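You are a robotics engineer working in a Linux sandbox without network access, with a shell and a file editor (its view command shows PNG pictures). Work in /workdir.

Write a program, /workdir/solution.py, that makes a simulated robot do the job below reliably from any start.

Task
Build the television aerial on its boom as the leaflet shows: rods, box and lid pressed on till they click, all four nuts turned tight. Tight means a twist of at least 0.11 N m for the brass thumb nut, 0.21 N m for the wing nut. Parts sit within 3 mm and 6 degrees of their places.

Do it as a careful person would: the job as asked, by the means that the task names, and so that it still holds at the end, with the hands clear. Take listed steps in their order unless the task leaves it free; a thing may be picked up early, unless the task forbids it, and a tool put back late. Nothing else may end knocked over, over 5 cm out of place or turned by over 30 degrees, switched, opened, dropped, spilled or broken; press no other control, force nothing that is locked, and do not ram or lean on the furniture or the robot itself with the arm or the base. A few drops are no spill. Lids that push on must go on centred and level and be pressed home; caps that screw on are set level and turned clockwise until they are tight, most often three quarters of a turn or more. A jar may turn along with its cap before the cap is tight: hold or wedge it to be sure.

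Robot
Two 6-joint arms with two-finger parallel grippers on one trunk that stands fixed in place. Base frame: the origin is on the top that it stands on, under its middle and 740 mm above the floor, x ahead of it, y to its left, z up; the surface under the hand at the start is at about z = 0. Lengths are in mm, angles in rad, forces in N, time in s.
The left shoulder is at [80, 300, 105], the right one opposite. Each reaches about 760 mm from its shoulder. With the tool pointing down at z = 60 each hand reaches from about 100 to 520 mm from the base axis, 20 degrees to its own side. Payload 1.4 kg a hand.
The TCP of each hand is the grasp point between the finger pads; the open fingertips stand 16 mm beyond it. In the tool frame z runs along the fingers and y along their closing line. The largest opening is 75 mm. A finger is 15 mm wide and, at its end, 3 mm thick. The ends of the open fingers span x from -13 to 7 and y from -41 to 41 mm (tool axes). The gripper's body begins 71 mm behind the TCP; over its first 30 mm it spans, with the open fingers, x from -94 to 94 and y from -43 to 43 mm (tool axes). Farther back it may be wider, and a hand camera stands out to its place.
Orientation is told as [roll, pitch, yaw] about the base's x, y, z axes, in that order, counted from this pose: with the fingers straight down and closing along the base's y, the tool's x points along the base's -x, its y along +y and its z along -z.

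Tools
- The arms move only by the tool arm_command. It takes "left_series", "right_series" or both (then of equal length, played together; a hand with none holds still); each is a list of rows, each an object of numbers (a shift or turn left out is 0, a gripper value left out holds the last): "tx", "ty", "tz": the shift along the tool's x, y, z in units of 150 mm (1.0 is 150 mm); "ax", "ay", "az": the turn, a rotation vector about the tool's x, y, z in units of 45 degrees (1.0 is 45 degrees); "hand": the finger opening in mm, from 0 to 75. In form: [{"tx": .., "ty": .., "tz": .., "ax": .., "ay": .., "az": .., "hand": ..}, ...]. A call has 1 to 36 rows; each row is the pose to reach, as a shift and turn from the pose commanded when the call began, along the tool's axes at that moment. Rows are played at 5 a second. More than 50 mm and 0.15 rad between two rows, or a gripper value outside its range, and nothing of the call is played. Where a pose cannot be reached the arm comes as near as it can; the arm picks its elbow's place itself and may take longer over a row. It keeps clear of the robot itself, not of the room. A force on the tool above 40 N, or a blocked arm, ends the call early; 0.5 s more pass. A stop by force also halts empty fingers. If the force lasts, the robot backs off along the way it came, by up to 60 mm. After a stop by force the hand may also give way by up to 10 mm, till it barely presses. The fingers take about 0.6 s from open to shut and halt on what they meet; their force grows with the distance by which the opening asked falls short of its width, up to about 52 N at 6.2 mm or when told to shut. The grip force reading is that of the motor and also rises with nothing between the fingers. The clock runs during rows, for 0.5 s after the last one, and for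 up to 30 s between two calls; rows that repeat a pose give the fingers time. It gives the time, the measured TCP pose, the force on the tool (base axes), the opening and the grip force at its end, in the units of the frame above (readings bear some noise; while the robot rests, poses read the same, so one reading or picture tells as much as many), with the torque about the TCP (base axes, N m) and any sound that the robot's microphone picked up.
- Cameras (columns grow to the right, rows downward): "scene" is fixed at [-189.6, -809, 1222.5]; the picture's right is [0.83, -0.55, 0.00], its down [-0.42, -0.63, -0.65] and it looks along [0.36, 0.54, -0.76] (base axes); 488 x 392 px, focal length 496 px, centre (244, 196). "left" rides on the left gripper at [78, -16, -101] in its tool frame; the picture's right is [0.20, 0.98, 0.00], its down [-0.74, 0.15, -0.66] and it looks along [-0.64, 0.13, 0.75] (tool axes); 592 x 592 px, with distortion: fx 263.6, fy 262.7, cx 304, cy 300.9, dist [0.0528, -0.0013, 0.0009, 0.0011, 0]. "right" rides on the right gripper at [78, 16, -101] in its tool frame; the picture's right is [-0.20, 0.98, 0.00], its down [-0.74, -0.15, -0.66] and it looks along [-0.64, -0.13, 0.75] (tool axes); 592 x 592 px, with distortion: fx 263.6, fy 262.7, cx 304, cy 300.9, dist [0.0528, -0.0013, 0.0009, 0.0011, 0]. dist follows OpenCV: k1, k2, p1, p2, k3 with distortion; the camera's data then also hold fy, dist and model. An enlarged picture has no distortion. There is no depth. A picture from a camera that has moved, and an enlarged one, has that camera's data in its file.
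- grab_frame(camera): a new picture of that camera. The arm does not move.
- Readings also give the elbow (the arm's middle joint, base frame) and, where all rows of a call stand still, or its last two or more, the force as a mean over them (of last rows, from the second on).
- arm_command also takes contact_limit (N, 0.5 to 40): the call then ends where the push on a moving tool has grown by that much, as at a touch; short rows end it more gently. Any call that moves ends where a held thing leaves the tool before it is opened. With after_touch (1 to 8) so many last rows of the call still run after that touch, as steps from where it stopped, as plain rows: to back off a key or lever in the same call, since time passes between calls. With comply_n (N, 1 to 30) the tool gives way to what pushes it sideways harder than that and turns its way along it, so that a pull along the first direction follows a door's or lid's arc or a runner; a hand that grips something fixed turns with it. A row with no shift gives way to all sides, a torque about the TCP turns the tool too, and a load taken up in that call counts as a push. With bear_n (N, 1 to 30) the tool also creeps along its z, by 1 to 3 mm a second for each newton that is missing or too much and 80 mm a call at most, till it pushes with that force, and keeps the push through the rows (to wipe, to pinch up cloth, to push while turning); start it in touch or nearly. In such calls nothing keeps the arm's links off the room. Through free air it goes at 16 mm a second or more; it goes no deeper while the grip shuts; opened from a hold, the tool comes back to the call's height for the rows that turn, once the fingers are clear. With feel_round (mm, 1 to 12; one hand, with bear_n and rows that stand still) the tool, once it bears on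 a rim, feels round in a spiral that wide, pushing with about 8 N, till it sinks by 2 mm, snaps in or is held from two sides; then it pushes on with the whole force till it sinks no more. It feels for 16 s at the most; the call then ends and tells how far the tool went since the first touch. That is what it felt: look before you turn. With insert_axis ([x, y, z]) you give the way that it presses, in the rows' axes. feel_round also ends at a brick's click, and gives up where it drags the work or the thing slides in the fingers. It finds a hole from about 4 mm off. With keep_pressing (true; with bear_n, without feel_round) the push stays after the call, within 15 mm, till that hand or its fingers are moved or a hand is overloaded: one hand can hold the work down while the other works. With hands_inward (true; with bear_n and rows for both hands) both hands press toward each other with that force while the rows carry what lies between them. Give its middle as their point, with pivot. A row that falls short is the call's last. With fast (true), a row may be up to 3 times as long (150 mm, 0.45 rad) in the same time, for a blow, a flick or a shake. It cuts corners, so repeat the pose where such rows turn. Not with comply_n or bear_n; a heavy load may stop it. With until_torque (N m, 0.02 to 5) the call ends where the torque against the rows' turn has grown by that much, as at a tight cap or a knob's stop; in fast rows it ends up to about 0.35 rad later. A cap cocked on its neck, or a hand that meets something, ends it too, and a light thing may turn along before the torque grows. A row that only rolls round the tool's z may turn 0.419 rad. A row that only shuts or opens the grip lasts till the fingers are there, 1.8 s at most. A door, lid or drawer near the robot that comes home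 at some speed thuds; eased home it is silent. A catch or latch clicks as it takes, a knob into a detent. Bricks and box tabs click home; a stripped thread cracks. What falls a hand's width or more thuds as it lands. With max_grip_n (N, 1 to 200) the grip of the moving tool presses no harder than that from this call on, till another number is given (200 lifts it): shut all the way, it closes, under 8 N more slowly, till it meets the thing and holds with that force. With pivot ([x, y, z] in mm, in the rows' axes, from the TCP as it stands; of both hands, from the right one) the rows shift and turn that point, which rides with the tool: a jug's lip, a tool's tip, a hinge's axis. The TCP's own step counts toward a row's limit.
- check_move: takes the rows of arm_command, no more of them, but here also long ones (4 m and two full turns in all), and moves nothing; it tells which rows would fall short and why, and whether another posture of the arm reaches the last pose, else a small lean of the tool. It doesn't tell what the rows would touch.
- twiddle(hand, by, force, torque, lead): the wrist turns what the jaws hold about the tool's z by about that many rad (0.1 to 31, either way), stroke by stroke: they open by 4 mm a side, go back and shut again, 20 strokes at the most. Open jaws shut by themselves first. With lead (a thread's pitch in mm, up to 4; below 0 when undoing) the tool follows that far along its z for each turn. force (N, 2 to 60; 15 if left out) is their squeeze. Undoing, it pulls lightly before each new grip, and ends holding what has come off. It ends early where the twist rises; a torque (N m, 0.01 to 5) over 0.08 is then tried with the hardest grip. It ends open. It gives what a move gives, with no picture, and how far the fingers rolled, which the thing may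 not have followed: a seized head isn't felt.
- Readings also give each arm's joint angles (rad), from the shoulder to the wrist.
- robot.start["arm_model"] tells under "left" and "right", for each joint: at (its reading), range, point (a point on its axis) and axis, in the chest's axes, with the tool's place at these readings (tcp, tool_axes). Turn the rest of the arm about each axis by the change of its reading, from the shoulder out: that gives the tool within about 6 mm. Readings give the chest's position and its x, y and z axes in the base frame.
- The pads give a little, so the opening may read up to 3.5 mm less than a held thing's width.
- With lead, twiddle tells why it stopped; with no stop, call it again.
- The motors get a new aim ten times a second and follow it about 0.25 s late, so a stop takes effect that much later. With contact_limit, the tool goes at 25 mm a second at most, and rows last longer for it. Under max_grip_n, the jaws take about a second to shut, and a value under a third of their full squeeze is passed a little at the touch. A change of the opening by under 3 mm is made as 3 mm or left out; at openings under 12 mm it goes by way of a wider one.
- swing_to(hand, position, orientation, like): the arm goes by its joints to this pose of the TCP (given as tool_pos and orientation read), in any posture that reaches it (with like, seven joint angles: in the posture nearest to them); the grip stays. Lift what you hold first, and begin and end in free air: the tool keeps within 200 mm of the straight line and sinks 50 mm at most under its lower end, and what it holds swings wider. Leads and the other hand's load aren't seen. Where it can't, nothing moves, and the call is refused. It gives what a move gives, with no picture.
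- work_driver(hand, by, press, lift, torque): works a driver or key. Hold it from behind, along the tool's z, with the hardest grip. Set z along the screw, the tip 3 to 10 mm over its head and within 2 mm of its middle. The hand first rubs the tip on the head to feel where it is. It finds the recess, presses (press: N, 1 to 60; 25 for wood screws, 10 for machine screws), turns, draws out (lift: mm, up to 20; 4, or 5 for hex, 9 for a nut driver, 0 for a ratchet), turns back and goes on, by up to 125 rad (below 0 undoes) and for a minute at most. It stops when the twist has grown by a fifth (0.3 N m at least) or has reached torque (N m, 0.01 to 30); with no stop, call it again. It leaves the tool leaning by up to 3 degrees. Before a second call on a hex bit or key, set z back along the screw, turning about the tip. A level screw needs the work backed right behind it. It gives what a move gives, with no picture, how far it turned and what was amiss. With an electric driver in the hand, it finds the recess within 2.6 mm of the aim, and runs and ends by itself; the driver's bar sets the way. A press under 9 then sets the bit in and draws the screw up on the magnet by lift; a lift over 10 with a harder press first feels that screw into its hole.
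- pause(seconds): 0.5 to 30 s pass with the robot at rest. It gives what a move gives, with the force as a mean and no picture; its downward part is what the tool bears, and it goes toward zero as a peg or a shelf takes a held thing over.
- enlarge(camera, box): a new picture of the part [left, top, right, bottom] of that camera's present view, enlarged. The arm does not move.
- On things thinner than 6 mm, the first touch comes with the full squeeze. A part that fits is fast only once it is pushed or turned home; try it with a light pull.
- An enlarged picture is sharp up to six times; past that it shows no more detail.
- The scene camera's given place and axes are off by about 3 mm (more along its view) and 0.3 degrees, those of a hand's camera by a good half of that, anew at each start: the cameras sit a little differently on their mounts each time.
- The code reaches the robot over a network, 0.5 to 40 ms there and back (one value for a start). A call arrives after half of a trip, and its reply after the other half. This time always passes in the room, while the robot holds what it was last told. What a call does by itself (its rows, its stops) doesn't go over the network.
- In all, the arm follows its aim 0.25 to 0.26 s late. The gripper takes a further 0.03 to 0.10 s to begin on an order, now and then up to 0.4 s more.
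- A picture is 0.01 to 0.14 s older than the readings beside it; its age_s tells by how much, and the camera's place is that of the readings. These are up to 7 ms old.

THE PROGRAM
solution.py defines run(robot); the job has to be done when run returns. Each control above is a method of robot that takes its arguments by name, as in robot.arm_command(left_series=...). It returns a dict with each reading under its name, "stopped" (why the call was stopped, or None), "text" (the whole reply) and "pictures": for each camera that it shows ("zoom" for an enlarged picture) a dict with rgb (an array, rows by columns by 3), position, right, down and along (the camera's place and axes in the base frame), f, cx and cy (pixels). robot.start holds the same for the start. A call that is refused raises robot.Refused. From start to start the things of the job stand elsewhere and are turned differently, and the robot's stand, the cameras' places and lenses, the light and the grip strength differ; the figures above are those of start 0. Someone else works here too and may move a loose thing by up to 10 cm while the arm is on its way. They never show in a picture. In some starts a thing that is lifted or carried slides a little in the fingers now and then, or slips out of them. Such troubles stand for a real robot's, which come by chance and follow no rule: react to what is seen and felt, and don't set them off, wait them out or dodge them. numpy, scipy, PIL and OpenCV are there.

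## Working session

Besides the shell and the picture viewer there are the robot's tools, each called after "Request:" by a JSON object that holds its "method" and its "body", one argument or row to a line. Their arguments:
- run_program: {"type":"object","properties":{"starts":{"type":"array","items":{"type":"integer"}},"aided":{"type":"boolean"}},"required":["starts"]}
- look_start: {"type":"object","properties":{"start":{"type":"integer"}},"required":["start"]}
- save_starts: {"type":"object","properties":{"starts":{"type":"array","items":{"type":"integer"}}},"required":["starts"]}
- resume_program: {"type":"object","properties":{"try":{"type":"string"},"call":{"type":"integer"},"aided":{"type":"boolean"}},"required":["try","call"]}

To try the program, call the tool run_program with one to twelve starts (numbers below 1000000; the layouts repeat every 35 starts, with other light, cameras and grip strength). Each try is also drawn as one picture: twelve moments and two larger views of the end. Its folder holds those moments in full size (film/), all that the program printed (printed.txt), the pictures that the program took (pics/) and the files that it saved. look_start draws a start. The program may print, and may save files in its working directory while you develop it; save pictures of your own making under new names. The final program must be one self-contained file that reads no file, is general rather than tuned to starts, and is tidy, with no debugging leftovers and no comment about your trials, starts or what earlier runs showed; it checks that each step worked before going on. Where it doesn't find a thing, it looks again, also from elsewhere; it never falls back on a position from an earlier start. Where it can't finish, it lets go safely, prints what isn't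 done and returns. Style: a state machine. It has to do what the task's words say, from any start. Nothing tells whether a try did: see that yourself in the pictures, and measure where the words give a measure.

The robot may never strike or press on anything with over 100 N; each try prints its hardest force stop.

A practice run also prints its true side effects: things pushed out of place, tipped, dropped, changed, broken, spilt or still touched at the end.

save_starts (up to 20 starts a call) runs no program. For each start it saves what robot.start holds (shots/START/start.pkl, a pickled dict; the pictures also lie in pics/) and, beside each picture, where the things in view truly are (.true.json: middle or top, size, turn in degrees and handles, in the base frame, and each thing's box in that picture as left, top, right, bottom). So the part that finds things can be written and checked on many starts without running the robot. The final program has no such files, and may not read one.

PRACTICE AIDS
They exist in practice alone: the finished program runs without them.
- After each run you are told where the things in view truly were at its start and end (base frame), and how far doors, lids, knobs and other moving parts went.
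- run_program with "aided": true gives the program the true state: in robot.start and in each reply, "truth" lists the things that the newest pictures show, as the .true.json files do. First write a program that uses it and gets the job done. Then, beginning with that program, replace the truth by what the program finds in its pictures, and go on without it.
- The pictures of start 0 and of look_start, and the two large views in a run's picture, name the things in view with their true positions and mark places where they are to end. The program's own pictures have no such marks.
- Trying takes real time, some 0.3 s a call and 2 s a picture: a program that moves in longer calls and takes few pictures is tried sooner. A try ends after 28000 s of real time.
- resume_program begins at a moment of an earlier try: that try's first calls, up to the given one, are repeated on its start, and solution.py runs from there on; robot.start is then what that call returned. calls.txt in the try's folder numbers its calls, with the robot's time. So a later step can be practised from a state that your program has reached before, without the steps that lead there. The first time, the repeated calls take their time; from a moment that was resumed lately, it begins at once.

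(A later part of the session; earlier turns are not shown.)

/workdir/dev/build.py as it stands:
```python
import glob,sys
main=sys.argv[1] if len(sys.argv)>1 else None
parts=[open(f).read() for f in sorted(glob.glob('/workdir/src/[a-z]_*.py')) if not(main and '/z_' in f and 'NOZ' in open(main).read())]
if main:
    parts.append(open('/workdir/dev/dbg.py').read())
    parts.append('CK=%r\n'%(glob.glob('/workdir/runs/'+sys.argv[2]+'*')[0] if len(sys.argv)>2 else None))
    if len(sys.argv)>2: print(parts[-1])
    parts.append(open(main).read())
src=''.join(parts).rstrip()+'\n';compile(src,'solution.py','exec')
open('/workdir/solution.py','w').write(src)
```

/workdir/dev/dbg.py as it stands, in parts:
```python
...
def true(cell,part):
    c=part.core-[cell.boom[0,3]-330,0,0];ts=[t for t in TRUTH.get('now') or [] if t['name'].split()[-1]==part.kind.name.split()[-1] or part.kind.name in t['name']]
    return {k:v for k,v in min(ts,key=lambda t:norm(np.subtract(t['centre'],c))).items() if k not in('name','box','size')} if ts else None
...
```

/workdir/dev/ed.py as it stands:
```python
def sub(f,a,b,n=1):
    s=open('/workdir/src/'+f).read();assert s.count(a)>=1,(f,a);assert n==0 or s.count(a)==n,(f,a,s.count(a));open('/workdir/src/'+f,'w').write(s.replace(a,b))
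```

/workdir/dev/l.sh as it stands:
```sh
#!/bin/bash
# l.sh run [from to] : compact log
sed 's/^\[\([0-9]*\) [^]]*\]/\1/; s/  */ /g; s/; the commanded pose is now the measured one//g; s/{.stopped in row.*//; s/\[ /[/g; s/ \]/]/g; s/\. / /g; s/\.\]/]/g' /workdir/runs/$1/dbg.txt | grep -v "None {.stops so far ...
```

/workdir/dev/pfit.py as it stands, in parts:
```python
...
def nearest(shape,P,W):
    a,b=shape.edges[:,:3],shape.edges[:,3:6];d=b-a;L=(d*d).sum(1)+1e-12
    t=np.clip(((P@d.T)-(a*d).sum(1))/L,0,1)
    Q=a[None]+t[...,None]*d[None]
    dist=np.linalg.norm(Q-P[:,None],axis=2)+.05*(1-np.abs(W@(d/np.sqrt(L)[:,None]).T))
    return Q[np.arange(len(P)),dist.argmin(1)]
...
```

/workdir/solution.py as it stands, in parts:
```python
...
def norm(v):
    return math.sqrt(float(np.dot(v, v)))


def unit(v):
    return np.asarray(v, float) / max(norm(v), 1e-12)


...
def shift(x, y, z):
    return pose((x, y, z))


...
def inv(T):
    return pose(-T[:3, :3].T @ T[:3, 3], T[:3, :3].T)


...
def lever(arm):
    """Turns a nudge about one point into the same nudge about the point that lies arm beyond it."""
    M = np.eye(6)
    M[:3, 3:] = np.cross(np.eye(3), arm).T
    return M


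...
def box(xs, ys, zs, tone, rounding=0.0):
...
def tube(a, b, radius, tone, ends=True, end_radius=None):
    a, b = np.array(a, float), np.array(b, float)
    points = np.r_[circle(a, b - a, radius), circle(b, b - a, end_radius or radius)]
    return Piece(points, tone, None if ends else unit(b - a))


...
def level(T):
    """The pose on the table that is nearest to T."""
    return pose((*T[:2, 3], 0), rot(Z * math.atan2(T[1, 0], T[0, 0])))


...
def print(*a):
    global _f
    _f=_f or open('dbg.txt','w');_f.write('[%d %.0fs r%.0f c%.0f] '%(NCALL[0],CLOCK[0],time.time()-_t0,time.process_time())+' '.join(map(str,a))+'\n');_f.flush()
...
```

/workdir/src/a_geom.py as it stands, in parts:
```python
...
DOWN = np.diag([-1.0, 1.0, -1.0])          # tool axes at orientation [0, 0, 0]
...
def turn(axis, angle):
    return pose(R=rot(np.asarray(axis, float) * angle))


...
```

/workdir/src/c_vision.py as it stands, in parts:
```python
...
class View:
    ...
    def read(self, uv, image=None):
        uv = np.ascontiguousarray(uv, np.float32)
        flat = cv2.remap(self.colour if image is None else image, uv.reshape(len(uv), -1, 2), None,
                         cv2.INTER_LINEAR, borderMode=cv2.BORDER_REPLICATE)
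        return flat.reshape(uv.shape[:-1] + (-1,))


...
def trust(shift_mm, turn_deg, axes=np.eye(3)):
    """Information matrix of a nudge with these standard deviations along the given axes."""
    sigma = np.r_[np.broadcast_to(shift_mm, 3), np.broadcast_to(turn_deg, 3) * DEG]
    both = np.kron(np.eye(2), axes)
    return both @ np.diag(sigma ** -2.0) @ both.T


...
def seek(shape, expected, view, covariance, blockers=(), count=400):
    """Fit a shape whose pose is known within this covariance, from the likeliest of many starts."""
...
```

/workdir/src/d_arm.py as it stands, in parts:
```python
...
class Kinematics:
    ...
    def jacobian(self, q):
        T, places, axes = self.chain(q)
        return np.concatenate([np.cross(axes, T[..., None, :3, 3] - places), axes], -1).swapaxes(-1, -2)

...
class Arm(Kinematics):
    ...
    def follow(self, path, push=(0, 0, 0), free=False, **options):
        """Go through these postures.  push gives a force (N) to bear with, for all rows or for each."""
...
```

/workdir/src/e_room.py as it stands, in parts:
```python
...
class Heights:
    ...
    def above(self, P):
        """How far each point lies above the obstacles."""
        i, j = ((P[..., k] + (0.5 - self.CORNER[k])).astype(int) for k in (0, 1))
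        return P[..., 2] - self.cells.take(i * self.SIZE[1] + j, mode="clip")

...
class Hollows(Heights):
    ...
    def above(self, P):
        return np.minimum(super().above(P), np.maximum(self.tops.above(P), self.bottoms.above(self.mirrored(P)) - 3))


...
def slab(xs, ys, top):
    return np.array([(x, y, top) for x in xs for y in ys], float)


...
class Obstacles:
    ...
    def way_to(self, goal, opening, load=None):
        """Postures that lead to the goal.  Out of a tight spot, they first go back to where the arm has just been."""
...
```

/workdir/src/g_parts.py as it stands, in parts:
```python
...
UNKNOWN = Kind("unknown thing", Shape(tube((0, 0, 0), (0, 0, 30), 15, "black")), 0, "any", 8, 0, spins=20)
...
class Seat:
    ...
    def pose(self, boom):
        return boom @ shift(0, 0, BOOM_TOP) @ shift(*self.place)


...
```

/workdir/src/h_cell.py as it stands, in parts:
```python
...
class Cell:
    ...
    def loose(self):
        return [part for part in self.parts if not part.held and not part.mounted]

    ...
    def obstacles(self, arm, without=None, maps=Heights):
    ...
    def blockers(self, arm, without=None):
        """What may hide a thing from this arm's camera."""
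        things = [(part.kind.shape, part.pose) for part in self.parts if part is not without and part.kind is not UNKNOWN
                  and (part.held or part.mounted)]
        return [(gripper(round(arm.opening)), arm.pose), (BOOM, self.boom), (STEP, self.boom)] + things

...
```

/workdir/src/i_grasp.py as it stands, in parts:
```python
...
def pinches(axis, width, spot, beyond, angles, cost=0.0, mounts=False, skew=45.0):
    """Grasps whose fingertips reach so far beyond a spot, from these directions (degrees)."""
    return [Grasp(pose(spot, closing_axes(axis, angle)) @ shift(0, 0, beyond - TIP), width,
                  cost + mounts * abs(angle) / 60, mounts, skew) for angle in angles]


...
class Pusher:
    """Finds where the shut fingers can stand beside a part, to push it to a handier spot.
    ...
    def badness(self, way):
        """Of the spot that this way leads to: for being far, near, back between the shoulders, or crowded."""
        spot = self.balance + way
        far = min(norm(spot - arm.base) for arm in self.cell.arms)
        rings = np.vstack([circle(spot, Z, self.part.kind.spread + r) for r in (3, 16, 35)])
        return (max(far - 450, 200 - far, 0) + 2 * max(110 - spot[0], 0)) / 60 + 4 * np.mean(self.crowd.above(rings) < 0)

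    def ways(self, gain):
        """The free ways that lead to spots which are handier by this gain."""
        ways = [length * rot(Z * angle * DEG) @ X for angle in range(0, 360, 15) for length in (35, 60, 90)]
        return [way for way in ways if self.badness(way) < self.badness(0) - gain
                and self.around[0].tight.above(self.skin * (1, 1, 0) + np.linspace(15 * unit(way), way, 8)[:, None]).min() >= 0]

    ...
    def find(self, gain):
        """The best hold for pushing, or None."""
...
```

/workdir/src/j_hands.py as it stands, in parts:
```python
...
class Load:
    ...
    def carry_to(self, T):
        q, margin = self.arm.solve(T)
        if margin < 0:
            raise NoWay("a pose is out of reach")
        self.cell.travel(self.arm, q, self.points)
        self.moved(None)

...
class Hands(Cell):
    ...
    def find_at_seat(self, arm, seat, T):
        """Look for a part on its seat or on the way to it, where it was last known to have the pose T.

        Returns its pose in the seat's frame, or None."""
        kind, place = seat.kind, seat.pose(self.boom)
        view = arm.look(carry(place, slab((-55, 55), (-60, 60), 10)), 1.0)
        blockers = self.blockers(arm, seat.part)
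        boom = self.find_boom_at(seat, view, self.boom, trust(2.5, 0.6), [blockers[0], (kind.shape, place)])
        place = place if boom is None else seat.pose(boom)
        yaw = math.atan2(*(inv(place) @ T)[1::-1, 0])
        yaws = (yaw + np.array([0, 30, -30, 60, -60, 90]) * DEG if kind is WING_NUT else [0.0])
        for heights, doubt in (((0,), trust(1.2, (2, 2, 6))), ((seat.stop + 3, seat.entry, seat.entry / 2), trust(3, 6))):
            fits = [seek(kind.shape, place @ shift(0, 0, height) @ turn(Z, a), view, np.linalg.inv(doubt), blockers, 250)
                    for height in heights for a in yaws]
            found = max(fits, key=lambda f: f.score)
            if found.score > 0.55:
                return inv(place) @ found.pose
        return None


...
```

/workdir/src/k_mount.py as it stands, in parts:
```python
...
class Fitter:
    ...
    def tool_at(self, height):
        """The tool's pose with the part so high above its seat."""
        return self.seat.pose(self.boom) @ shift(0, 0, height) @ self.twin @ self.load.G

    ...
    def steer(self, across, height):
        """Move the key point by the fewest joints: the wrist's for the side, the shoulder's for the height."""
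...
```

```bash
cd /workdir && cat src/k_mount.py src/l_screw.py
```

```text
# ---------------------------------------------------------------------------
# Bringing a held part onto its seat
# ---------------------------------------------------------------------------

FIRST_ROLL = -1.75                           # rad: the wrist's roll when it begins to turn a nut


class Search:
    """How likely the way in lies at each offset from where the pictures show it."""
    GRID = np.stack(np.mgrid[-3:3.1:0.25, -3:3.1:0.25], -1).reshape(-1, 2)
    CATCH = 0.9                              # mm by which a part may miss, and still go in

    def __init__(self):
        self.odds = (1 + (self.GRID ** 2).sum(1) / 2) ** -2.5

    def catches(self, across, axes=(1, 1)):
        return 0.85 / (1 + (np.linalg.norm((self.GRID - across) * axes, axis=-1) / self.CATCH) ** 6)

    def best(self):
        return self.GRID[np.argmax(self.catches(self.GRID[:, None]) @ self.odds)]

    def missed(self, across, axes=(1, 1)):
        self.odds = self.odds * (1 - self.catches(across, axes))


class Fitter:
    """Is guided by pictures that show both the part and what it goes on.  boom is the boom's pose as this arm meets it."""

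    def __init__(self, cell, load, seat):
        self.cell, self.load, self.arm, self.seat, self.boom = cell, load, load.arm, seat, cell.boom
        self.twin, self.arm.heard = np.eye(4), ""
        self.landed = None                   # the offset at which the part has last been stopped

    def can_reach(self):
        """Choose which way round the part goes on.  Returns whether the hand can take it there, held as it is."""
        seat, twins = self.seat, self.load.kind.twins
        if seat.fixing == "screws":
            twins = [turn(Z, yaw * DEG) for yaw in range(0, 360, 5)]
        lowest = 0.0 if seat.fixing == "clicks" else 2.5
        tools = np.array([seat.pose(self.cell.boom) @ shift(0, 0, lowest) @ twin @ self.load.G for twin in twins])
        costs = access_cost(self.cell.obstacles(self.arm), from_above(tools, seat.entry + 5, 20), self.load.opening)
        if seat.fixing == "screws":
            costs += 5 * np.abs(self.arm.roll(self.arm.solve(tools)[0]) - FIRST_ROLL)
        self.twin = twins[np.argmin(costs)]
        return np.isfinite(costs.min()) and self.arm in mounting_arms(self.cell, seat)

    def tool_at(self, height):
        """The tool's pose with the part so high above its seat."""
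        return self.seat.pose(self.boom) @ shift(0, 0, height) @ self.twin @ self.load.G

    def offset(self):
        """The nudge of the part's key point from its place, along the boom's axes."""
        key = shift(*self.seat.key)
        return gap(key, inv(self.seat.pose(self.boom)) @ self.arm.pose @ inv(self.load.G) @ inv(self.twin) @ key)

    @property
    def height(self):
        return self.offset()[2]

    def slopes(self):
        """How the offset changes with each joint."""
        key = carry(self.load.part.pose @ inv(self.twin), self.seat.key)
        return np.kron(np.eye(2), self.boom[:3, :3].T) @ lever(key - self.arm.pose[:3, 3]) @ self.arm.jacobian(self.arm.q)

    def find_boom(self, view, doubt, guide=None):
        hidden_by = [(self.load.kind.shape, self.load.part.pose), self.load.hand()]
        found = self.cell.find_boom_at(self.seat, view, self.boom, doubt, hidden_by, guide)
        self.boom = self.boom if found is None else found
        return found is not None

    def look_close(self, doubt_mm=1.2):
        seat = np.clip(self.load.kind.skin, (-42, -42, -15), (42, 42, 0))
        if self.load.kind in (BASE, REFLECTOR, ROD):
            seat = np.r_[seat, [(0, -50, 0), (0, 42, 0)]]
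        view = self.arm.look(np.r_[self.load.close_up(), carry(self.seat.pose(self.boom), seat)], 1.1)
        if not self.load.examine(view, [self.load.G], 0.6, 1.0):
            self.load.check()
        on_base = self.load.kind in (DIPOLE, BOARD, THUMB_NUT)
        if doubt_mm > 2 or not on_base:
            self.find_boom(view, trust((doubt_mm, doubt_mm, 0.1), 0.1))
        if on_base:
            self.find_boom(view, trust((1.0, 1.0, 0.1), 0.1), BASE)

    def hover(self):
        """Carry the part to above its seat, and look at both."""
        points = carry(self.seat.pose(self.boom), self.load.kind.skin)
        self.load.carry_to(self.tool_at(max(self.seat.entry + 14, 8 - self.cell.obstacles(self.arm).loose.above(points).min())))
        self.load.check()
        if not any(self.find_boom(self.arm.look(), trust(mm, 0.6)) for mm in (2.0, 5.0)):
            raise Trouble("the boom does not show under the hand")

    def steer(self, across, height):
        """Move the key point by the fewest joints: the wrist's for the side, the shoulder's for the height."""
        off, J = self.offset(), self.slopes()
        miss = np.r_[np.subtract(across, off[:2]), height - off[2], -off[5]]
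        miss[2:] *= np.abs(miss[2:]) > (1.2, 0.009 if self.seat.fixing != "screws" else np.inf)
        joints = [3, 4] + [1] * bool(miss[2]) + [5] * bool(miss[3])
        rows = [0, 1] + [2] * bool(miss[2]) + [5] * bool(miss[3])
        steps = np.zeros(6)
        steps[joints] = np.linalg.solve(J[np.ix_(rows, joints)], miss[np.minimum(rows, 3)])
        self.load.moved(self.arm.inch(steps))
        return np.abs(steps).max() > JUMP / 2

    def shoulder_step(self, height):
        """The shoulder alone raises or lowers the part nearly on its line."""
        return np.eye(6)[1] * (height - self.height) / self.slopes()[2, 1]

    def line_up(self, across):
        """Hold the part just above its entry, so that it will come down this far beside the middle."""
        entry = self.seat.entry
        for doubt_mm in (2.5, 1.2, 1.2, 1.2, 1.2):
            self.look_close(doubt_mm)
            off, drift = self.offset(), self.slopes()[:2, 1] / self.slopes()[2, 1]
            if norm(off[3:5]) > 0.06:
                self.load.move(self.tool_at(entry + 3.5), step_mm=4, step_rad=0.03)
                continue
            close = norm(off[:2] - (off[2] - entry) * drift - across) < 0.45 and off[2] > entry
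            if close and (abs(off[5]) < 0.015 or self.seat.fixing == "screws") or not self.steer(across + 2.5 * drift, entry + 2.5):
                return

    def caught(self, height):
        """Whether the part has been stopped above this height, and stays there when the hand feels round for the way in."""
        def too_high():
            self.look_close()
            return self.height > height and "snap" not in self.arm.heard

        if not too_high():
            return False
        self.landed = self.offset()
        self.arm.feel_round()
        self.load.moved(None)
        return too_high()

    def enter(self):
        """Get the part onto its studs or into its hole, and down to its stop.

        A picture tells depth worst.  Where the part stays on the entry's rim, its height is known from that touch."""
        entry, stop, lifted, search = self.seat.entry, self.seat.stop, 0.0, Search()
        for _ in range(8):
            self.load.move(self.tool_at(entry + 3), step_mm=3, step_rad=0.03)
            self.line_up(search.best())
            self.load.moved(self.arm.follow(self.arm.q + np.outer((0.5, 1), self.shoulder_step(entry - 5.5))))
            if self.caught(entry - 2.8):
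                lift = np.clip(lifted + self.landed[2] + 0.4 - entry, -2, 2) - lifted
                sight = carry(self.arm.pose, self.arm.mount[:3, 3]) - self.seat.pose(self.boom)[:3, 3] - entry * Z
                self.boom, lifted = pose(sight * lift / sight[2]) @ self.boom, lifted + lift
                search.missed(self.landed[:2] - (sight * lift / sight[2])[:2])
                continue
            if self.height > stop + 1 and "snap" not in self.arm.heard:
                self.load.move(self.tool_at(stop - 2), step_mm=3)
            if not self.caught(stop + 2.8):
                return
            search.missed(self.landed[:2], (0, 1) if self.seat.fixing == "clicks" else (1, 1))
        raise Trouble(f"the {self.load.kind.name} does not go on")

    def press(self):
        """Returns whether the part has clicked home."""
        return "snap" in self.arm.heard or self.arm.press(self.tool_at(self.height))


# ---------------------------------------------------------------------------
# Turning a nut tight
# ---------------------------------------------------------------------------

@dataclass
class Thread:
    pitch: float            # mm
    tight: float            # N m, as the task asks
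    behind: float           # rad by which the pads lag the nut, so that their squeeze helps to turn it


THREADS = {WING_NUT: Thread(1.0, 0.21, 0.13), THUMB_NUT: Thread(0.7, 0.11, 0.0)}


class Winder:
    """Turns a nut that is on its stud, stroke by stroke.  nut is its pose as this arm meets it."""

    def __init__(self, cell, arm, seat):
        self.cell, self.arm, self.seat, self.kind, self.thread = cell, arm, seat, seat.kind, THREADS[seat.kind]
        self.grasp = next(grasp for grasp in GRASPS[seat.kind] if grasp.mounts)
        self.opening = self.grasp.width + 11
        self.nut = self.upright(seat.part.pose)
        self.G = inv(self.nut) @ arm.pose
        self.wanted = 1.35 * self.thread.tight + STIFFNESS[5] * np.clip(arm.friction[5], 0.007, 0.016)   # as read

    @staticmethod
    def upright(T):
        return shift(0, 0, T[2, 3]) @ level(T)

    def twist(self):
        return self.arm.reply[self.arm.side + "_torque"][2]

    def turned(self, angle):
        return self.nut @ shift(0, 0, -self.thread.pitch * angle / (2 * math.pi)) @ turn(Z, -angle)

    def room(self):
        """The turns, from here to the end of the wrist's roll."""
        turns = np.arange(0.13, 4.4, 0.13)
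        q, margin = self.arm.solve(np.array([self.turned(a) @ self.G for a in turns]))
        return turns[np.cumprod((margin > 0.0) & (self.arm.roll(q) < -FIRST_ROLL + 0.2)) > 0]

    def wind(self, turns, **options):
        """Turn the nut clockwise, bearing on it lightly.  Returns why the robot stopped early, or None."""
        path = self.arm.solve(np.array([self.turned(a) @ self.G for a in turns]))[0]
        stopped = self.arm.follow(path, push=-2.5 * Z, **options)
        short = (gap(self.turned(turns[-1]) @ self.G, self.arm.pose)[5] + 0.3) % (2 * math.pi) - 0.3
        self.nut = self.turned(turns[-1] - short)
        return stopped

    def regrip(self, force, behind):
        """Let go of the nut, turn the hand back as far as it goes, and take hold again."""
        arm, G = self.arm, turn(Z, behind) @ self.grasp.pose
        arm.grip(self.opening)
        now = gap(self.nut @ G, arm.pose)[5]
        backs = np.arange(-0.5, 0.75, 1 / len(self.kind.twins)) * 2 * math.pi
        rolls = arm.roll(arm.q) - 0.92 * (backs - now)
        q, margin = arm.solve(np.array([self.nut @ turn(Z, back) @ G for back in backs]))
        backs = backs[(margin > 0) & (arm.roll(q) > FIRST_ROLL - 0.2) & (np.abs(arm.roll(q) - rolls) < 1)]
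        if not len(backs):
            raise NoWay(f"the hand cannot go back round the {self.kind.name}")
        back = backs.max()
        turns = np.linspace(now, back, 3 + int(abs(back - now) / 0.13))[1:]
        rises = np.minimum(4, 8 * np.minimum(np.abs(turns - now), np.abs(back - turns)))
        path = [self.nut @ shift(0, 0, rise) @ turn(Z, a) @ G for a, rise in zip(turns, rises)]
        stopped = arm.follow(arm.solve(np.array(path))[0])
        self.nut = self.nut @ turn(Z, back)
        self.look()
        arm.settle(self.nut @ G, 2.2)
        arm.grip(0, max_grip_n=force)
        self.G = inv(self.nut) @ arm.pose
        if stopped or abs(arm.opening - self.grasp.width + 1) > 3:
            raise Trouble(f"the fingers did not shut on the {self.kind.name}")

    def come_down(self):
        """Bring the open hand from free air round a nut that has been let go, and take hold."""
        arm = self.arm
        twin = max(self.kind.twins, key=lambda twin: arm.solve(self.nut @ twin @ self.grasp.pose)[1])
        self.nut = self.nut @ twin
        self.cell.travel(arm, arm.solve(shift(0, 0, 30) @ self.nut @ self.grasp.pose)[0], hand=self.opening)
        self.look()
        if arm.glide(self.nut @ self.grasp.pose, step_mm=6):
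            raise Trouble(f"the fingers met something at the {self.kind.name}")
        self.regrip(GRIP, 0.0)

    def look(self):
        view = self.arm.look(carry(self.nut, self.kind.skin), 1.6)
        doubt = np.linalg.inv(trust((1.5, 1.5, 1.0), (0.7, 0.7, 6 if self.kind is WING_NUT else 0.1)))
        found = seek(self.kind.shape, self.nut, view, doubt, self.cell.blockers(self.arm, self.seat.part))
        if found.score > 0.5:
            self.nut = self.upright(found.pose)

    def tighten(self):
        """Turn by small steps with the hardest grip.  Returns the greatest twist that has been read."""
        self.regrip(200, self.thread.behind)
        twists = [0.0, 0.0]
        for angle in np.arange(0.06, min(self.room()[-1], 1.6), 0.06):
            q = self.arm.solve(self.turned(angle) @ self.G)[0]
            if self.arm.send([q + self.arm.strain(q, -2.5 * Z) - self.arm.droop] * 2):
                break
            twists.append(self.twist())
            means = np.convolve(twists, np.ones(3) / 3, "valid")
            if means[-1] > self.wanted or means[-1] < 0.7 * means.max() > 0.7 * self.thread.tight:
                break
        self.nut = self.turned(-gap(self.nut @ self.G, self.arm.pose)[5])
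        self.arm.send([self.arm.motors - self.arm.droop])
        return np.convolve(twists + [0], np.ones(3) / 3, "valid").max()

    def run_down(self):
        for _ in range(40):
            turns = self.room()
            stopped = len(turns) and self.wind(turns, until_torque=0.5 * self.thread.tight)
            if (stopped or self.twist() > 0.7 * self.thread.tight) and self.tighten() > self.wanted - 0.03:
                return
            self.regrip(GRIP, self.thread.behind / 2)
        raise Trouble(f"the {self.kind.name} does not get tight")
```

```bash
cd /workdir && export OMP_NUM_THREADS=1 OPENBLAS_NUM_THREADS=1; python dev/build.py; cat dev/lint.py | head -40; python dev/lint.py | cut -c1-200 | head -40; awk 'length>130' solution.py | wc -l;  awk 'length>120' solution.py | wc -l; wc solution.py; ls runs | grep "^046" | tr '\n' ' '
```

```text
import ast,builtins,sys,symtable
src=open('/workdir/solution.py').read()
top=symtable.symtable(src,'s','exec');G={s.get_name() for s in top.get_symbols() if s.is_assigned() or s.is_imported() or s.is_namespace()}|set(dir(builtins))
used=set()
def walk(t):
    for s in t.get_symbols():
        if s.is_referenced() and (s.is_global() or t is top):
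            used.add(s.get_name())
            if s.get_name() not in G: print('undefined',s.get_name(),'in',t.get_name())
    for c in t.get_children(): walk(c)
walk(top)
print('unused',sorted(G-set(dir(builtins))-used))
tree=ast.parse(src);attrs={n.attr for n in ast.walk(tree) if isinstance(n,ast.Attribute)}
print('unused methods',[f.name for c in ast.walk(tree) if isinstance(c,ast.ClassDef) for f in c.body if isinstance(f,ast.FunctionDef) and f.name not in attrs and f.name[:2]!='__'])
print('long lines',sum(len(l)>135 for l in src.splitlines()))
unused ['run']
unused methods []
long lines 0
15
54
  2927  18708 148365 solution.py
046_start10 046_start11 046_start13 046_start17 046_start18 046_start37 046_start39 046_start40 046_start49 046_start51 046_start6 046_start7 
```

```bash
cd /workdir && awk 'length>120 {print FILENAME":"FNR": "$0}' src/*.py | sed 's/^src\///'
```

```text
b_shapes.py:79:     legs = [prism([(s * 7.8, top), (s * outside, top), (s * outside, -11), (s * 9.3, -11), (s * 7.8, -8)], 1, (-half, half), tone)
b_shapes.py:81:     return [*legs, tube((0, 0, 1), (0, 0, -4.9), 2.4, tone, ends=False), tube((0, 0, -4.9), (0, 0, -6), 2.4, tone, end_radius=1.2)]
b_shapes.py:119:     items = [box((-38.4, 38.4), (-21.3, 21.3), (0, 3), "yellow", 0.7), box((-34.8, 34.8), (-17.8, 17.8), (0.5, 9), "yellow", 2)]
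b_shapes.py:121:         items += [tube((x, 0, 8), (x, 0, 26), 1.8, "brass", ends=False), tube((x, 0, 26), (x, 0, 27), 1.8, "brass", end_radius=1.1)]
b_shapes.py:142:     notches = [Rim(np.array([(s * 38.5, y, z) for y, z in ((-4.9, 0), (-4.9, 11.6), (4.9, 11.6), (4.9, 0))]), s * X) for s in (1, -1)]
b_shapes.py:143:     return Shape(box((-38.5, 38.5), (-21.4, 21.4), (0, 33.6), "yellow"), box((-38.5, 38.5), (-21.4, 21.4), (33, 35), "yellow", 0.8),
c_vision.py:225:     return np.mean((way[..., 1] ** 2 - way[..., 0] ** 2) * across[..., 0] - 2 * way[..., 0] * way[..., 1] * across[..., 1], 1)
d_arm.py:7: HAND_CORNERS = np.array([(100, 0, -104), (90, -35, -104), (-5, 50, -62), (-5, -50, -62), (-95, 35, -75), (-95, -35, -75)])
d_arm.py:49:         """The readings are trued to the TCP's place in the home posture: the arm's foot is off by what the joint zeros do there."""
d_arm.py:205:             reply = self.call("swing_to", hand=self.side, position=T[:3, 3].tolist(), like=np.insert(aim, 2, 0).tolist(),
d_arm.py:266:         """Correct what is left between the TCP and a place close by: by the wrist, and by one more joint for the depth."""
e_room.py:73:         solids = solids + [circle((x, y, 150), Z, 48), circle((x, -y, 450), Z, 70), slab((x - 70, x + 80), (-y, -y * 2.5), 550),
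g_parts.py:61:         twin, rest = max(itertools.product(self.twins, self.rests), key=lambda pair: (T @ pair[0])[2, :3] @ pair[1][2, :3])
g_parts.py:130:         shares = {"red": 2 * np.mean(red > 0.4), "green": np.mean(red < -0.35), "yellow": np.mean(yellow > 0.2), "grey": 0.15}
g_parts.py:141:     flat = fit(kind.shape, start, [view], trust((8, 8, doubt), (0.7, 0.7, 10)), blockers, np.geomspace(reach, 0.3, 6), rest, count)
g_parts.py:146:     leaning = fit(kind.shape, T, [view], trust((8, 8, 3 + doubt), 10), blockers, np.geomspace(1.5 * reach, 0.3, 10), expected, count)
g_parts.py:158:     return found.score * (0.4 + 0.4 * shown[v, u].mean() + 0.2 * edges) * min(1.0, found.seen / 60) * shown[tuple(spot.middle[::-1])]
h_cell.py:51:         return sorted((other for other in aside if other.kind not in (part.kind, UNKNOWN) and aside[other] < 110), key=aside.get)
h_cell.py:66:         """Before anything is known: raise each hand in turn, look over the table, and park it.  Finds the boom roughly."""
h_cell.py:107:             stopped = arm.follow(self.obstacles(arm).way_to(goal, max(arm.opening, hand or 0), load), free=True, hand=hand)
h_cell.py:172:                     gains.append(np.linalg.slogdet(np.eye(6) + A @ calibration.covariance @ A.T @ np.linalg.inv(noise + seen))[1])
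h_cell.py:215:         things = [(part.kind.shape, part.pose) for part in self.parts if part is not without and part.kind is not UNKNOWN
h_cell.py:276:         fixed = solids_of(BOOM, self.boom) + [s for p in self.parts if p.held or p.mounted for s in solids_of(p.kind.shape, p.pose)]
h_cell.py:277:         fixed, wooden = (cv2.dilate(view.cover(solids), disc(view.f[0] / 100)) for solids in (fixed, solids_of(STEP, self.boom)))
i_grasp.py:52:     grasps += pinches(X, 24, (0, 0, 4.6), -3.7, [s * a for s in (1, -1) for a in (38, 43, 48, 53, 128, 135, 142)], 0.2, skew=30)
i_grasp.py:57:             grasps += pinches(axis, 6, (s * x, 0, 5), 4, [a for a in around if abs(math.cos(a * DEG)) > 0.65], 0.5 + x / 100)
i_grasp.py:73:         + [g for rest in WING_NUT.rests[1:] for g in scoops(rest, X, 30, (0, 0, 17.5), (-47, -44, -30, -15, 0, 15, 30, 36, 38), 0.3)],
i_grasp.py:80:         + pinches(Y, 14.4, (0, 0, 8), 2, (-48, -40, -30, 30, 40, 48), 0.4) + pinches(X, 12, (0, 0, 8), 2, upright + tilted, 0.4)
i_grasp.py:82:         THUMB_NUT: pinches(X, 14, (0, 0, 17), 6.5, (0,), mounts=True) + pinches(X, 14, (0, 0, 9), 3, (*around, -40, 40), 0.3),
i_grasp.py:92:     """The arms that may fill a seat.  For a nut: those that can turn it through a whole stroke, or the one that comes nearest."""
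i_grasp.py:96:     tools = np.array([seat.pose(cell.boom) @ shift(0, 0, seat.stop) @ turn(Z, yaw * DEG) @ grasp.pose for yaw in range(0, 360, 15)])
i_grasp.py:137:     The part is tilted about the closing line if the hand would meet the table otherwise; leniently, also raised a little."""
i_grasp.py:368:         return (max(far - 450, 200 - far, 0) + 2 * max(110 - spot[0], 0)) / 60 + 4 * np.mean(self.crowd.above(rings) < 0)
i_grasp.py:374:                 and self.around[0].tight.above(self.skin * (1, 1, 0) + np.linspace(15 * unit(way), way, 8)[:, None]).min() >= 0]
j_hands.py:50:         own = min((inv(twin @ self.grasp.pose) @ self.G for twin in self.kind.twins), key=lambda M: norm(rotvec(M[:3, :3])))
j_hands.py:79:         swings = [self.squared() @ pinch @ turn(Y, angle * DEG) @ inv(pinch) for angle in (0, 15, -15, 32, -32, 55, -55)]
j_hands.py:113:         found = seek(part.kind.shape, part.pose, view, about @ np.linalg.inv(trust(2, (0.6, 0.6, 2))) @ about.T, self.blockers(arm))
j_hands.py:178:         """The boom's pose as it shows round a seat, or None.  It is told by all that is on it, or by one kind of part."""
j_hands.py:183:             shape, place = guide.shape, next(inv(self.boom) @ part.pose for part in self.parts if part.mounted and part.kind is guide)
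j_hands.py:201:         for heights, doubt in (((0,), trust(1.2, (2, 2, 6))), ((seat.stop + 3, seat.entry, seat.entry / 2), trust(3, 6))):
j_hands.py:202:             fits = [seek(kind.shape, place @ shift(0, 0, height) @ turn(Z, a), view, np.linalg.inv(doubt), blockers, 250)
j_hands.py:211:     """Fit a part that has been seen before, and may lie a little off from there.  A rod looks much alike from all its sides."""
j_hands.py:215:         return max((fit_lying(kind, T, view, blockers, floor, 3.0, 300, 0.62) for T in starts), key=lambda found: found.score)
j_hands.py:223:     return max([first] + [found for found in others if found.score > max(first.score + 0.08, 0.7)], key=lambda found: found.score)
k_mount.py:27:     """Is guided by pictures that show both the part and what it goes on.  boom is the boom's pose as this arm meets it."""
k_mount.py:63:         return np.kron(np.eye(2), self.boom[:3, :3].T) @ lever(key - self.arm.pose[:3, 3]) @ self.arm.jacobian(self.arm.q)
k_mount.py:87:         self.load.carry_to(self.tool_at(max(self.seat.entry + 14, 8 - self.cell.obstacles(self.arm).loose.above(points).min())))
k_mount.py:118:             if close and (abs(off[5]) < 0.015 or self.seat.fixing == "screws") or not self.steer(across + 2.5 * drift, entry + 2.5):
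k_mount.py:122:         """Whether the part has been stopped above this height, and stays there when the hand feels round for the way in."""
z_job.py:20:             except (Trouble, ValueError) as trouble:    # numpy raises the latter where a fit or a choice has no solution
z_job.py:93:         fitting.sort(key=lambda part: (part is not self.part, part.score < 0.6, norm(part.core - self.seat.pose(cell.boom)[:3, 3])))
z_job.py:104:         """Find a hold that begins a chain to the seat, or else a way to push the part.  Returns whether there is one."""
z_job.py:111:             self.hold = Pusher(self.cell, part, False).find(gain) or self.hold or Pusher(self.cell, part, True).find(gain)
z_job.py:194:             part.pose = place @ level(found) @ shift(*-level(found)[:3, 3]) if on_line and seat.fixing == "screws" else place
```

```bash
cd /workdir && cp solution.py /tmp/before.py && cat > dev/wrap.py <<'E'
import re
B={ # file, line: text before which to break
('b_shapes.py',79):'1, (-half, half)',('b_shapes.py',81):'tube((0, 0, -4.9), (0, 0, -6)',('b_shapes.py',119):'box((-34.8',('b_shapes.py',121):'tube((x, 0, 26), (x, 0, 27)',
('b_shapes.py',142):'for s in (1, -1)]',('b_shapes.py',143):'box((-38.5, 38.5), (-21.4, 21.4), (33',('c_vision.py',225):'- 2 * way',('d_arm.py',7):'(-95, 35, -75)',
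('d_arm.py',205):'like=',('e_room.py',73):'slab((x - 70',('g_parts.py',61):'key=',('g_parts.py',130):'"yellow":',('g_parts.py',141):'np.geomspace',('g_parts.py',146):'np.geomspace',
('h_cell.py',51):'key=aside',('h_cell.py',215):'and part.kind is not UNKNOWN',('h_cell.py',276):'for s in solids_of',('h_cell.py',277):'for solids in',
('i_grasp.py',52):'0.2, skew',('i_grasp.py',57):'0.5 + x',('i_grasp.py',73):'for g in scoops',('i_grasp.py',96):'for yaw',
('j_hands.py',50):'key=',('j_hands.py',79):'for angle',('j_hands.py',202):'for height in',('j_hands.py',215):'key=',('j_hands.py',223):'key=',('z_job.py',93):'norm(part.core',
}
def indent(line,k):
    st=[];i=0;q=None
    for i,c in enumerate(line[:k]):
        if q:
            if c==q:q=None
        elif c=='"':q=c
        elif c in'([{':st.append(i)
        elif c in')]}':st and st.pop()
    return st[-1]+1 if st else len(line)-len(line.lstrip())
files={}
for (f,n),t in sorted(B.items(),key=lambda kv:(kv[0][0],-kv[0][1])):
    L=files.setdefault(f,open('src/'+f).read().split('\n'));line=L[n-1]
    if t not in line or len(line)<=120: print('skip',f,n);continue
    k=line.rindex(t);L[n-1:n]=[line[:k].rstrip(),' '*indent(line,k)+line[k:]]
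for f,L in files.items(): open('src/'+f,'w').write('\n'.join(L))
E
python dev/wrap.py; cat > dev/e1.py <<'E'
exec(open('dev/ed.py').read())
sub('d_arm.py','''"""The readings are trued to the TCP's place in the home posture: the arm's foot is off by what the joint zeros do there."""''','''"""The readings are true at the home posture: the arm's foot is off by what the joint zeros do there."""''')
sub('d_arm.py','''"""Correct what is left between the TCP and a place close by: by the wrist, and by one more joint for the depth."""''','''"""Correct what is left between the TCP and a place close by: by the wrist, and one more joint for the depth."""''')
sub('g_parts.py','''    return found.score * (0.4 + 0.4 * shown[v, u].mean() + 0.2 * edges) * min(1.0, found.seen / 60) * shown[tuple(spot.middle[::-1])]''','''    return (found.score * (0.4 + 0.4 * shown[v, u].mean() + 0.2 * edges) * min(1.0, found.seen / 60)
            * shown[tuple(spot.middle[::-1])])''')
sub('h_cell.py','''"""Before anything is known: raise each hand in turn, look over the table, and park it.  Finds the boom roughly."""''','''"""Find the boom roughly, before anything is known: raise each hand in turn and look over the table."""''')
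sub('h_cell.py','''            stopped = arm.follow(self.obstacles(arm).way_to(goal, max(arm.opening, hand or 0), load), free=True, hand=hand)''','''            way = self.obstacles(arm).way_to(goal, max(arm.opening, hand or 0), load)
            stopped = arm.follow(way, free=True, hand=hand)''')
sub('h_cell.py','''                    gains.append(np.linalg.slogdet(np.eye(6) + A @ calibration.covariance @ A.T @ np.linalg.inv(noise + seen))[1])''','''                    spread = A @ calibration.covariance @ A.T
                    gains.append(np.linalg.slogdet(np.eye(6) + spread @ np.linalg.inv(noise + seen))[1])''')
sub('i_grasp.py','''(-48, -40, -30, 30, 40, 48), 0.4) + pinches(X, 12, (0, 0, 8), 2, upright + tilted, 0.4)''','''(-48, -40, -30, 30, 40, 48), 0.4)
        + pinches(X, 12, (0, 0, 8), 2, upright + tilted, 0.4)''')
sub('i_grasp.py','''(0,), mounts=True) + pinches(X, 14, (0, 0, 9), 3''','''(0,), mounts=True)
        + pinches(X, 14, (0, 0, 9), 3''')
sub('i_grasp.py','''"""The arms that may fill a seat.  For a nut: those that can turn it through a whole stroke, or the one that comes nearest."""''','''"""The arms that may fill a seat.  For a nut: those that can make a whole stroke, or the one that comes nearest."""''')
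sub('i_grasp.py','''The part is tilted about the closing line if the hand would meet the table otherwise; leniently, also raised a little."""''','''It is tilted about the closing line if the hand would meet the table otherwise; leniently, also raised a little."""''')
sub('i_grasp.py','''        return (max(far - 450, 200 - far, 0) + 2 * max(110 - spot[0], 0)) / 60 + 4 * np.mean(self.crowd.above(rings) < 0)''','''        crowded = np.mean(self.crowd.above(rings) < 0)
        return (max(far - 450, 200 - far, 0) + 2 * max(110 - spot[0], 0)) / 60 + 4 * crowded''')
sub('i_grasp.py','''        return [way for way in ways if self.badness(way) < self.badness(0) - gain
                and self.around[0].tight.above(self.skin * (1, 1, 0) + np.linspace(15 * unit(way), way, 8)[:, None]).min() >= 0]''','''        heights, shadow = self.around[0].tight, self.skin * (1, 1, 0)
        return [way for way in ways if self.badness(way) < self.badness(0) - gain
                and heights.above(shadow + np.linspace(15 * unit(way), way, 8)[:, None]).min() >= 0]''')
sub('j_hands.py','''        found = seek(part.kind.shape, part.pose, view, about @ np.linalg.inv(trust(2, (0.6, 0.6, 2))) @ about.T, self.blockers(arm))''','''        doubt = about @ np.linalg.inv(trust(2, (0.6, 0.6, 2))) @ about.T
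        found = seek(part.kind.shape, part.pose, view, doubt, self.blockers(arm))''')
sub('j_hands.py','''"""The boom's pose as it shows round a seat, or None.  It is told by all that is on it, or by one kind of part."""''','''"""The boom's pose as it shows round a seat, or None.  It is told by all that is on it, or by one part."""''')
sub('j_hands.py','''            shape, place = guide.shape, next(inv(self.boom) @ part.pose for part in self.parts if part.mounted and part.kind is guide)''','''            shape = guide.shape
            place = next(inv(self.boom) @ part.pose for part in self.parts if part.mounted and part.kind is guide)''')
sub('j_hands.py','''        for heights, doubt in (((0,), trust(1.2, (2, 2, 6))), ((seat.stop + 3, seat.entry, seat.entry / 2), trust(3, 6))):''','''        seated, on_its_way = ((0,), trust(1.2, (2, 2, 6))), ((seat.stop + 3, seat.entry, seat.entry / 2), trust(3, 6))
        for heights, doubt in (seated, on_its_way):''')
sub('j_hands.py','''"""Fit a part that has been seen before, and may lie a little off from there.  A rod looks much alike from all its sides."""''','''"""Fit a part that has been seen before and may lie a little off.  A rod looks much alike from all its sides."""''')
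sub('k_mount.py','''"""Is guided by pictures that show both the part and what it goes on.  boom is the boom's pose as this arm meets it."""''','''"""Is guided by pictures of both the part and what it goes on.  boom is the boom's pose as this arm meets it."""''')
sub('k_mount.py','''        return np.kron(np.eye(2), self.boom[:3, :3].T) @ lever(key - self.arm.pose[:3, 3]) @ self.arm.jacobian(self.arm.q)''','''        to_boom = np.kron(np.eye(2), self.boom[:3, :3].T)
        return to_boom @ lever(key - self.arm.pose[:3, 3]) @ self.arm.jacobian(self.arm.q)''')
sub('k_mount.py','''        self.load.carry_to(self.tool_at(max(self.seat.entry + 14, 8 - self.cell.obstacles(self.arm).loose.above(points).min())))''','''        clear = 8 - self.cell.obstacles(self.arm).loose.above(points).min()
        self.load.carry_to(self.tool_at(max(self.seat.entry + 14, clear)))''')
sub('k_mount.py','''            if close and (abs(off[5]) < 0.015 or self.seat.fixing == "screws") or not self.steer(across + 2.5 * drift, entry + 2.5):''','''            square = abs(off[5]) < 0.015 or self.seat.fixing == "screws"
            if close and square or not self.steer(across + 2.5 * drift, entry + 2.5):''')
sub('k_mount.py','''"""Whether the part has been stopped above this height, and stays there when the hand feels round for the way in."""''','''"""Whether the part has been stopped above this height, and stays there when the hand feels for the way in."""''')
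sub('z_job.py','''            except (Trouble, ValueError) as trouble:    # numpy raises the latter where a fit or a choice has no solution''','''            except (Trouble, ValueError) as trouble:    # numpy raises the latter where a fit has no solution''')
sub('z_job.py','''"""Find a hold that begins a chain to the seat, or else a way to push the part.  Returns whether there is one."""''','''"""Find a hold that begins a chain to the seat, or a way to push the part.  Returns whether there is one."""''')
sub('z_job.py','''            self.hold = Pusher(self.cell, part, False).find(gain) or self.hold or Pusher(self.cell, part, True).find(gain)''','''            self.hold = (Pusher(self.cell, part, beneath=False).find(gain) or self.hold
                         or Pusher(self.cell, part, beneath=True).find(gain))''')
sub('z_job.py','''            part.pose = place @ level(found) @ shift(*-level(found)[:3, 3]) if on_line and seat.fixing == "screws" else place''','''            turned = on_line and seat.fixing == "screws"
            part.pose = place @ level(found) @ shift(*-level(found)[:3, 3]) if turned else place''')
E
python dev/e1.py; python dev/build.py; awk 'length>120 {print FILENAME":"FNR": "$0}' src/*.py; diff <(python -c "import ast;print(ast.unparse(ast.parse(open('/tmp/before.py').read())))") <(python -c "import ast;print(ast.unparse(ast.parse(open('solution.py').read())))") | grep -c '^[<>]'; python dev/lint.py; diff /tmp/before.py solution.py | grep '^>' | head -70
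```

```text
skip j_hands.py 202
src/j_hands.py:207:             fits = [seek(kind.shape, place @ shift(0, 0, height) @ turn(Z, a), view, np.linalg.inv(doubt), blockers, 250)
55
unused ['run']
unused methods []
long lines 0
>     legs = [prism([(s * 7.8, top), (s * outside, top), (s * outside, -11), (s * 9.3, -11), (s * 7.8, -8)],
>                   1, (-half, half), tone)
>     return [*legs, tube((0, 0, 1), (0, 0, -4.9), 2.4, tone, ends=False),
>             tube((0, 0, -4.9), (0, 0, -6), 2.4, tone, end_radius=1.2)]
>     items = [box((-38.4, 38.4), (-21.3, 21.3), (0, 3), "yellow", 0.7),
>              box((-34.8, 34.8), (-17.8, 17.8), (0.5, 9), "yellow", 2)]
>         items += [tube((x, 0, 8), (x, 0, 26), 1.8, "brass", ends=False),
>                   tube((x, 0, 26), (x, 0, 27), 1.8, "brass", end_radius=1.1)]
>     notches = [Rim(np.array([(s * 38.5, y, z) for y, z in ((-4.9, 0), (-4.9, 11.6), (4.9, 11.6), (4.9, 0))]), s * X)
>                for s in (1, -1)]
>     return Shape(box((-38.5, 38.5), (-21.4, 21.4), (0, 33.6), "yellow"),
>                  box((-38.5, 38.5), (-21.4, 21.4), (33, 35), "yellow", 0.8),
>     return np.mean((way[..., 1] ** 2 - way[..., 0] ** 2) * across[..., 0]
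>                    - 2 * way[..., 0] * way[..., 1] * across[..., 1], 1)
> HAND_CORNERS = np.array([(100, 0, -104), (90, -35, -104), (-5, 50, -62), (-5, -50, -62),
>                          (-95, 35, -75), (-95, -35, -75)])
>         """The readings are true at the home posture: the arm's foot is off by what the joint zeros do there."""
>             reply = self.call("swing_to", hand=self.side, position=T[:3, 3].tolist(),
>                               like=np.insert(aim, 2, 0).tolist(),
>         """Correct what is left between the TCP and a place close by: by the wrist, and one more joint for the depth."""
>         solids = solids + [circle((x, y, 150), Z, 48), circle((x, -y, 450), Z, 70),
>                            slab((x - 70, x + 80), (-y, -y * 2.5), 550),
>         twin, rest = max(itertools.product(self.twins, self.rests),
>                          key=lambda pair: (T @ pair[0])[2, :3] @ pair[1][2, :3])
>         shares = {"red": 2 * np.mean(red > 0.4), "green": np.mean(red < -0.35),
>                   "yellow": np.mean(yellow > 0.2), "grey": 0.15}
>     flat = fit(kind.shape, start, [view], trust((8, 8, doubt), (0.7, 0.7, 10)), blockers,
>                np.geomspace(reach, 0.3, 6), rest, count)
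>     leaning = fit(kind.shape, T, [view], trust((8, 8, 3 + doubt), 10), blockers,
>                   np.geomspace(1.5 * reach, 0.3, 10), expected, count)
>     return (found.score * (0.4 + 0.4 * shown[v, u].mean() + 0.2 * edges) * min(1.0, found.seen / 60)
>             * shown[tuple(spot.middle[::-1])])
>         return sorted((other for other in aside if other.kind not in (part.kind, UNKNOWN) and aside[other] < 110),
>                       key=aside.get)
>         """Find the boom roughly, before anything is known: raise each hand in turn and look over the table."""
>             way = self.obstacles(arm).way_to(goal, max(arm.opening, hand or 0), load)
>             stopped = arm.follow(way, free=True, hand=hand)
>                     spread = A @ calibration.covariance @ A.T
>                     gains.append(np.linalg.slogdet(np.eye(6) + spread @ np.linalg.inv(noise + seen))[1])
>         things = [(part.kind.shape, part.pose) for part in self.parts if part is not without
>                   and part.kind is not UNKNOWN
>         fixed = solids_of(BOOM, self.boom) + [s for p in self.parts if p.held or p.mounted
>                                               for s in solids_of(p.kind.shape, p.pose)]
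>         fixed, wooden = (cv2.dilate(view.cover(solids), disc(view.f[0] / 100))
>                          for solids in (fixed, solids_of(STEP, self.boom)))
>     grasps += pinches(X, 24, (0, 0, 4.6), -3.7, [s * a for s in (1, -1) for a in (38, 43, 48, 53, 128, 135, 142)],
>                       0.2, skew=30)
>             grasps += pinches(axis, 6, (s * x, 0, 5), 4, [a for a in around if abs(math.cos(a * DEG)) > 0.65],
>                               0.5 + x / 100)
>         + [g for rest in WING_NUT.rests[1:]
>            for g in scoops(rest, X, 30, (0, 0, 17.5), (-47, -44, -30, -15, 0, 15, 30, 36, 38), 0.3)],
>         + pinches(Y, 14.4, (0, 0, 8), 2, (-48, -40, -30, 30, 40, 48), 0.4)
>         + pinches(X, 12, (0, 0, 8), 2, upright + tilted, 0.4)
>         THUMB_NUT: pinches(X, 14, (0, 0, 17), 6.5, (0,), mounts=True)
>         + pinches(X, 14, (0, 0, 9), 3, (*around, -40, 40), 0.3),
>     """The arms that may fill a seat.  For a nut: those that can make a whole stroke, or the one that comes nearest."""
>     tools = np.array([seat.pose(cell.boom) @ shift(0, 0, seat.stop) @ turn(Z, yaw * DEG) @ grasp.pose
>                       for yaw in range(0, 360, 15)])
>     It is tilted about the closing line if the hand would meet the table otherwise; leniently, also raised a little."""
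>         crowded = np.mean(self.crowd.above(rings) < 0)
>         return (max(far - 450, 200 - far, 0) + 2 * max(110 - spot[0], 0)) / 60 + 4 * crowded
>         heights, shadow = self.around[0].tight, self.skin * (1, 1, 0)
>                 and heights.above(shadow + np.linspace(15 * unit(way), way, 8)[:, None]).min() >= 0]
>         own = min((inv(twin @ self.grasp.pose) @ self.G for twin in self.kind.twins),
>                   key=lambda M: norm(rotvec(M[:3, :3])))
>         swings = [self.squared() @ pinch @ turn(Y, angle * DEG) @ inv(pinch)
>                   for angle in (0, 15, -15, 32, -32, 55, -55)]
>         doubt = about @ np.linalg.inv(trust(2, (0.6, 0.6, 2))) @ about.T
>         found = seek(part.kind.shape, part.pose, view, doubt, self.blockers(arm))
>         """The boom's pose as it shows round a seat, or None.  It is told by all that is on it, or by one part."""
```

```bash
cd /workdir && cat > dev/e1.py <<'E'
exec(open('dev/ed.py').read())
sub('j_hands.py','''            fits = [seek(kind.shape, place @ shift(0, 0, height) @ turn(Z, a), view, np.linalg.inv(doubt), blockers, 250)
                    for height in heights for a in yaws]''','''            starts = [place @ shift(0, 0, height) @ turn(Z, a) for height in heights for a in yaws]
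            fits = [seek(kind.shape, start, view, np.linalg.inv(doubt), blockers, 250) for start in starts]''')
sub('h_cell.py','''        things = [(part.kind.shape, part.pose) for part in self.parts if part is not without
                  and part.kind is not UNKNOWN
                  and (part.held or part.mounted)]''','''        things = [(part.kind.shape, part.pose) for part in self.parts
                  if part is not without and part.kind is not UNKNOWN and (part.held or part.mounted)]''')
sub('d_arm.py','''position=T[:3, 3].tolist(),
                              like=np.insert(aim, 2, 0).tolist(),
                              orientation=Rotation.from_matrix(T[:3, :3] @ DOWN).as_euler("xyz").tolist())''','''position=T[:3, 3].tolist(),
                              orientation=Rotation.from_matrix(T[:3, :3] @ DOWN).as_euler("xyz").tolist(),
                              like=np.insert(aim, 2, 0).tolist())''')
E
python dev/e1.py; python dev/build.py; ls -d runs/*start9 runs/*start44 runs/*start79 2>/dev/null; ls shots | tr '\n' ' '
```

```text
runs/035_start9
runs/037_start9
runs/043_start9
runs/044_start9
0 1 10 11 12 13 14 15 16 17 18 19 2 3 4 5 6 7 8 9 
```

```bash
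cd /workdir && ls runs/037_start9 | grep ck | head -12 | tr '\n' ' '; ls runs/044_start9 | head -20 | tr '\n' ' '; W=150 dev/l.sh 037_start9 120 400 | grep -v "notice\|look \|hold.follow" | head -24; ls shots/9/pics shots/9; python - <<'E'
import json,glob
seen={}
for f in glob.glob('/workdir/shots/9/**/*.true.json',recursive=True):
    d=json.load(open(f));d=d if isinstance(d,list) else d.get('things',d)
    for t in d: seen[(t['name'],tuple(round(x) for x in (t.get('centre') or t.get('middle') or t.get('top'))))]=(t.get('yaw'),t.get('size'))
for k,v in seen.items():
    if k[1][0]>480 or 'boom' in k[0]: print(k,v)
E
```

```text
ck0148_choose_.pkl ck0148_look_round_clamp_block.pkl ck0158_choose_clamp_block.pkl ck0158_look_round_clamp_block.pkl ck0161_choose_clamp_block.pkl ck0161_look_round_clamp_block.pkl ck0164_choose_clamp_block.pkl ck0164_look_round_clamp_block.pkl ck0167_choose_clamp_block.pkl ck0167_look_round_clamp_block.pkl ck0173_choose_clamp_block.pkl ck0173_look_round_clamp_block.pkl calls.txt ck0148_choose_.pkl ck0165_look_round_clamp_block.pkl ck0168_choose_clamp_block.pkl ck0184_look_round_clamp_block.pkl ck0188_choose_clamp_block.pkl ck0205_look_round_clamp_block.pkl ck0211_choose_clamp_block.pkl ck0227_look_round_clamp_block.pkl ck0230_choose_clamp_block.pkl d0152_001_hover_clamp_block.jpg d0168_002_notice.jpg d0171_003_hover_clamp_block.jpg d0188_004_notice.jpg d0192_005_hover_clamp_block.jpg d0208_006_notice.jpg d0211_007_notice.jpg d0214_008_hover_clamp_block.jpg d0230_009_notice.jpg d0233_010_hover_clamp_block.jpg 148 board [489 99.4 0.3] tilt 1 score 0.86 
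148 box base [471.8 532.4 13.2] tilt 0 score 0.81 
148 clamp block [689.8 570.2 2.8] tilt 0 score 0.71 
148 dipole [235.3 254.6 17.7] tilt 13 score 0.80 
148 lid [457.2 396.5 15.2] tilt 0 score 0.76 
148 reflector [183.7 574.3 9.4] tilt 89 score 0.75 
148 rod [454.5 246.2 6.2] tilt 90 score 0.76 
148 rod [180 84.2 6.9] tilt 90 score 0.76 
148 rod [171.5 -21.4 11.2] tilt 90 score 0.74 
148 rod [140.9 -192.5 0.7] tilt 90 score 0.61 
148 rod [404 -169 7.8] tilt 90 score 0.70 
148 rod [310.5 -184 8.7] tilt 90 score 0.63 
148 rod [132.6 -100.4 13.9] tilt 90 score 0.68 
148 rod [618.5 -44.9 6.3] tilt 90 score 0.66 
148 strap [547.2 670.2 2.6] tilt 1 score 0.73 
148 thumb nut [198.2 399.9 8.5] tilt 2 score 0.75 
148 thumb nut [367.9 298.6 10.4] tilt 5 score 0.74 
148 wing nut [368 158.4 6.5] tilt 90 score 0.64 
148 wing nut [403.5 5 7.2] tilt 90 score 0.72 
148 > choose 
148 chain clamp block [690 570 11] tilt 0 cost inf
148 > look_round clamp block
158 > choose clamp block
158 chain clamp block [689 572 11] tilt 0 cost inf
shots/9:
pics
start.pkl

shots/9/pics:
000_left.json
000_left.png
000_left.true.json
000_right.json
000_right.png
000_right.true.json
000_scene.json
000_scene.png
000_scene.true.json
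('matching board', (487, 100, 7)) (-92.0, [22.0, 58.0, 13.0])
('mast clamp block', (687, 575, 11)) (-94.0, [72.0, 20.0, 22.0])
('mast clamp strap', (548, 672, 8)) (-118.0, [72.0, 20.0, 16.0])
('short aerial rod', (619, -47, 8)) (76.0, [16.0, 128.0, 27.0])
```

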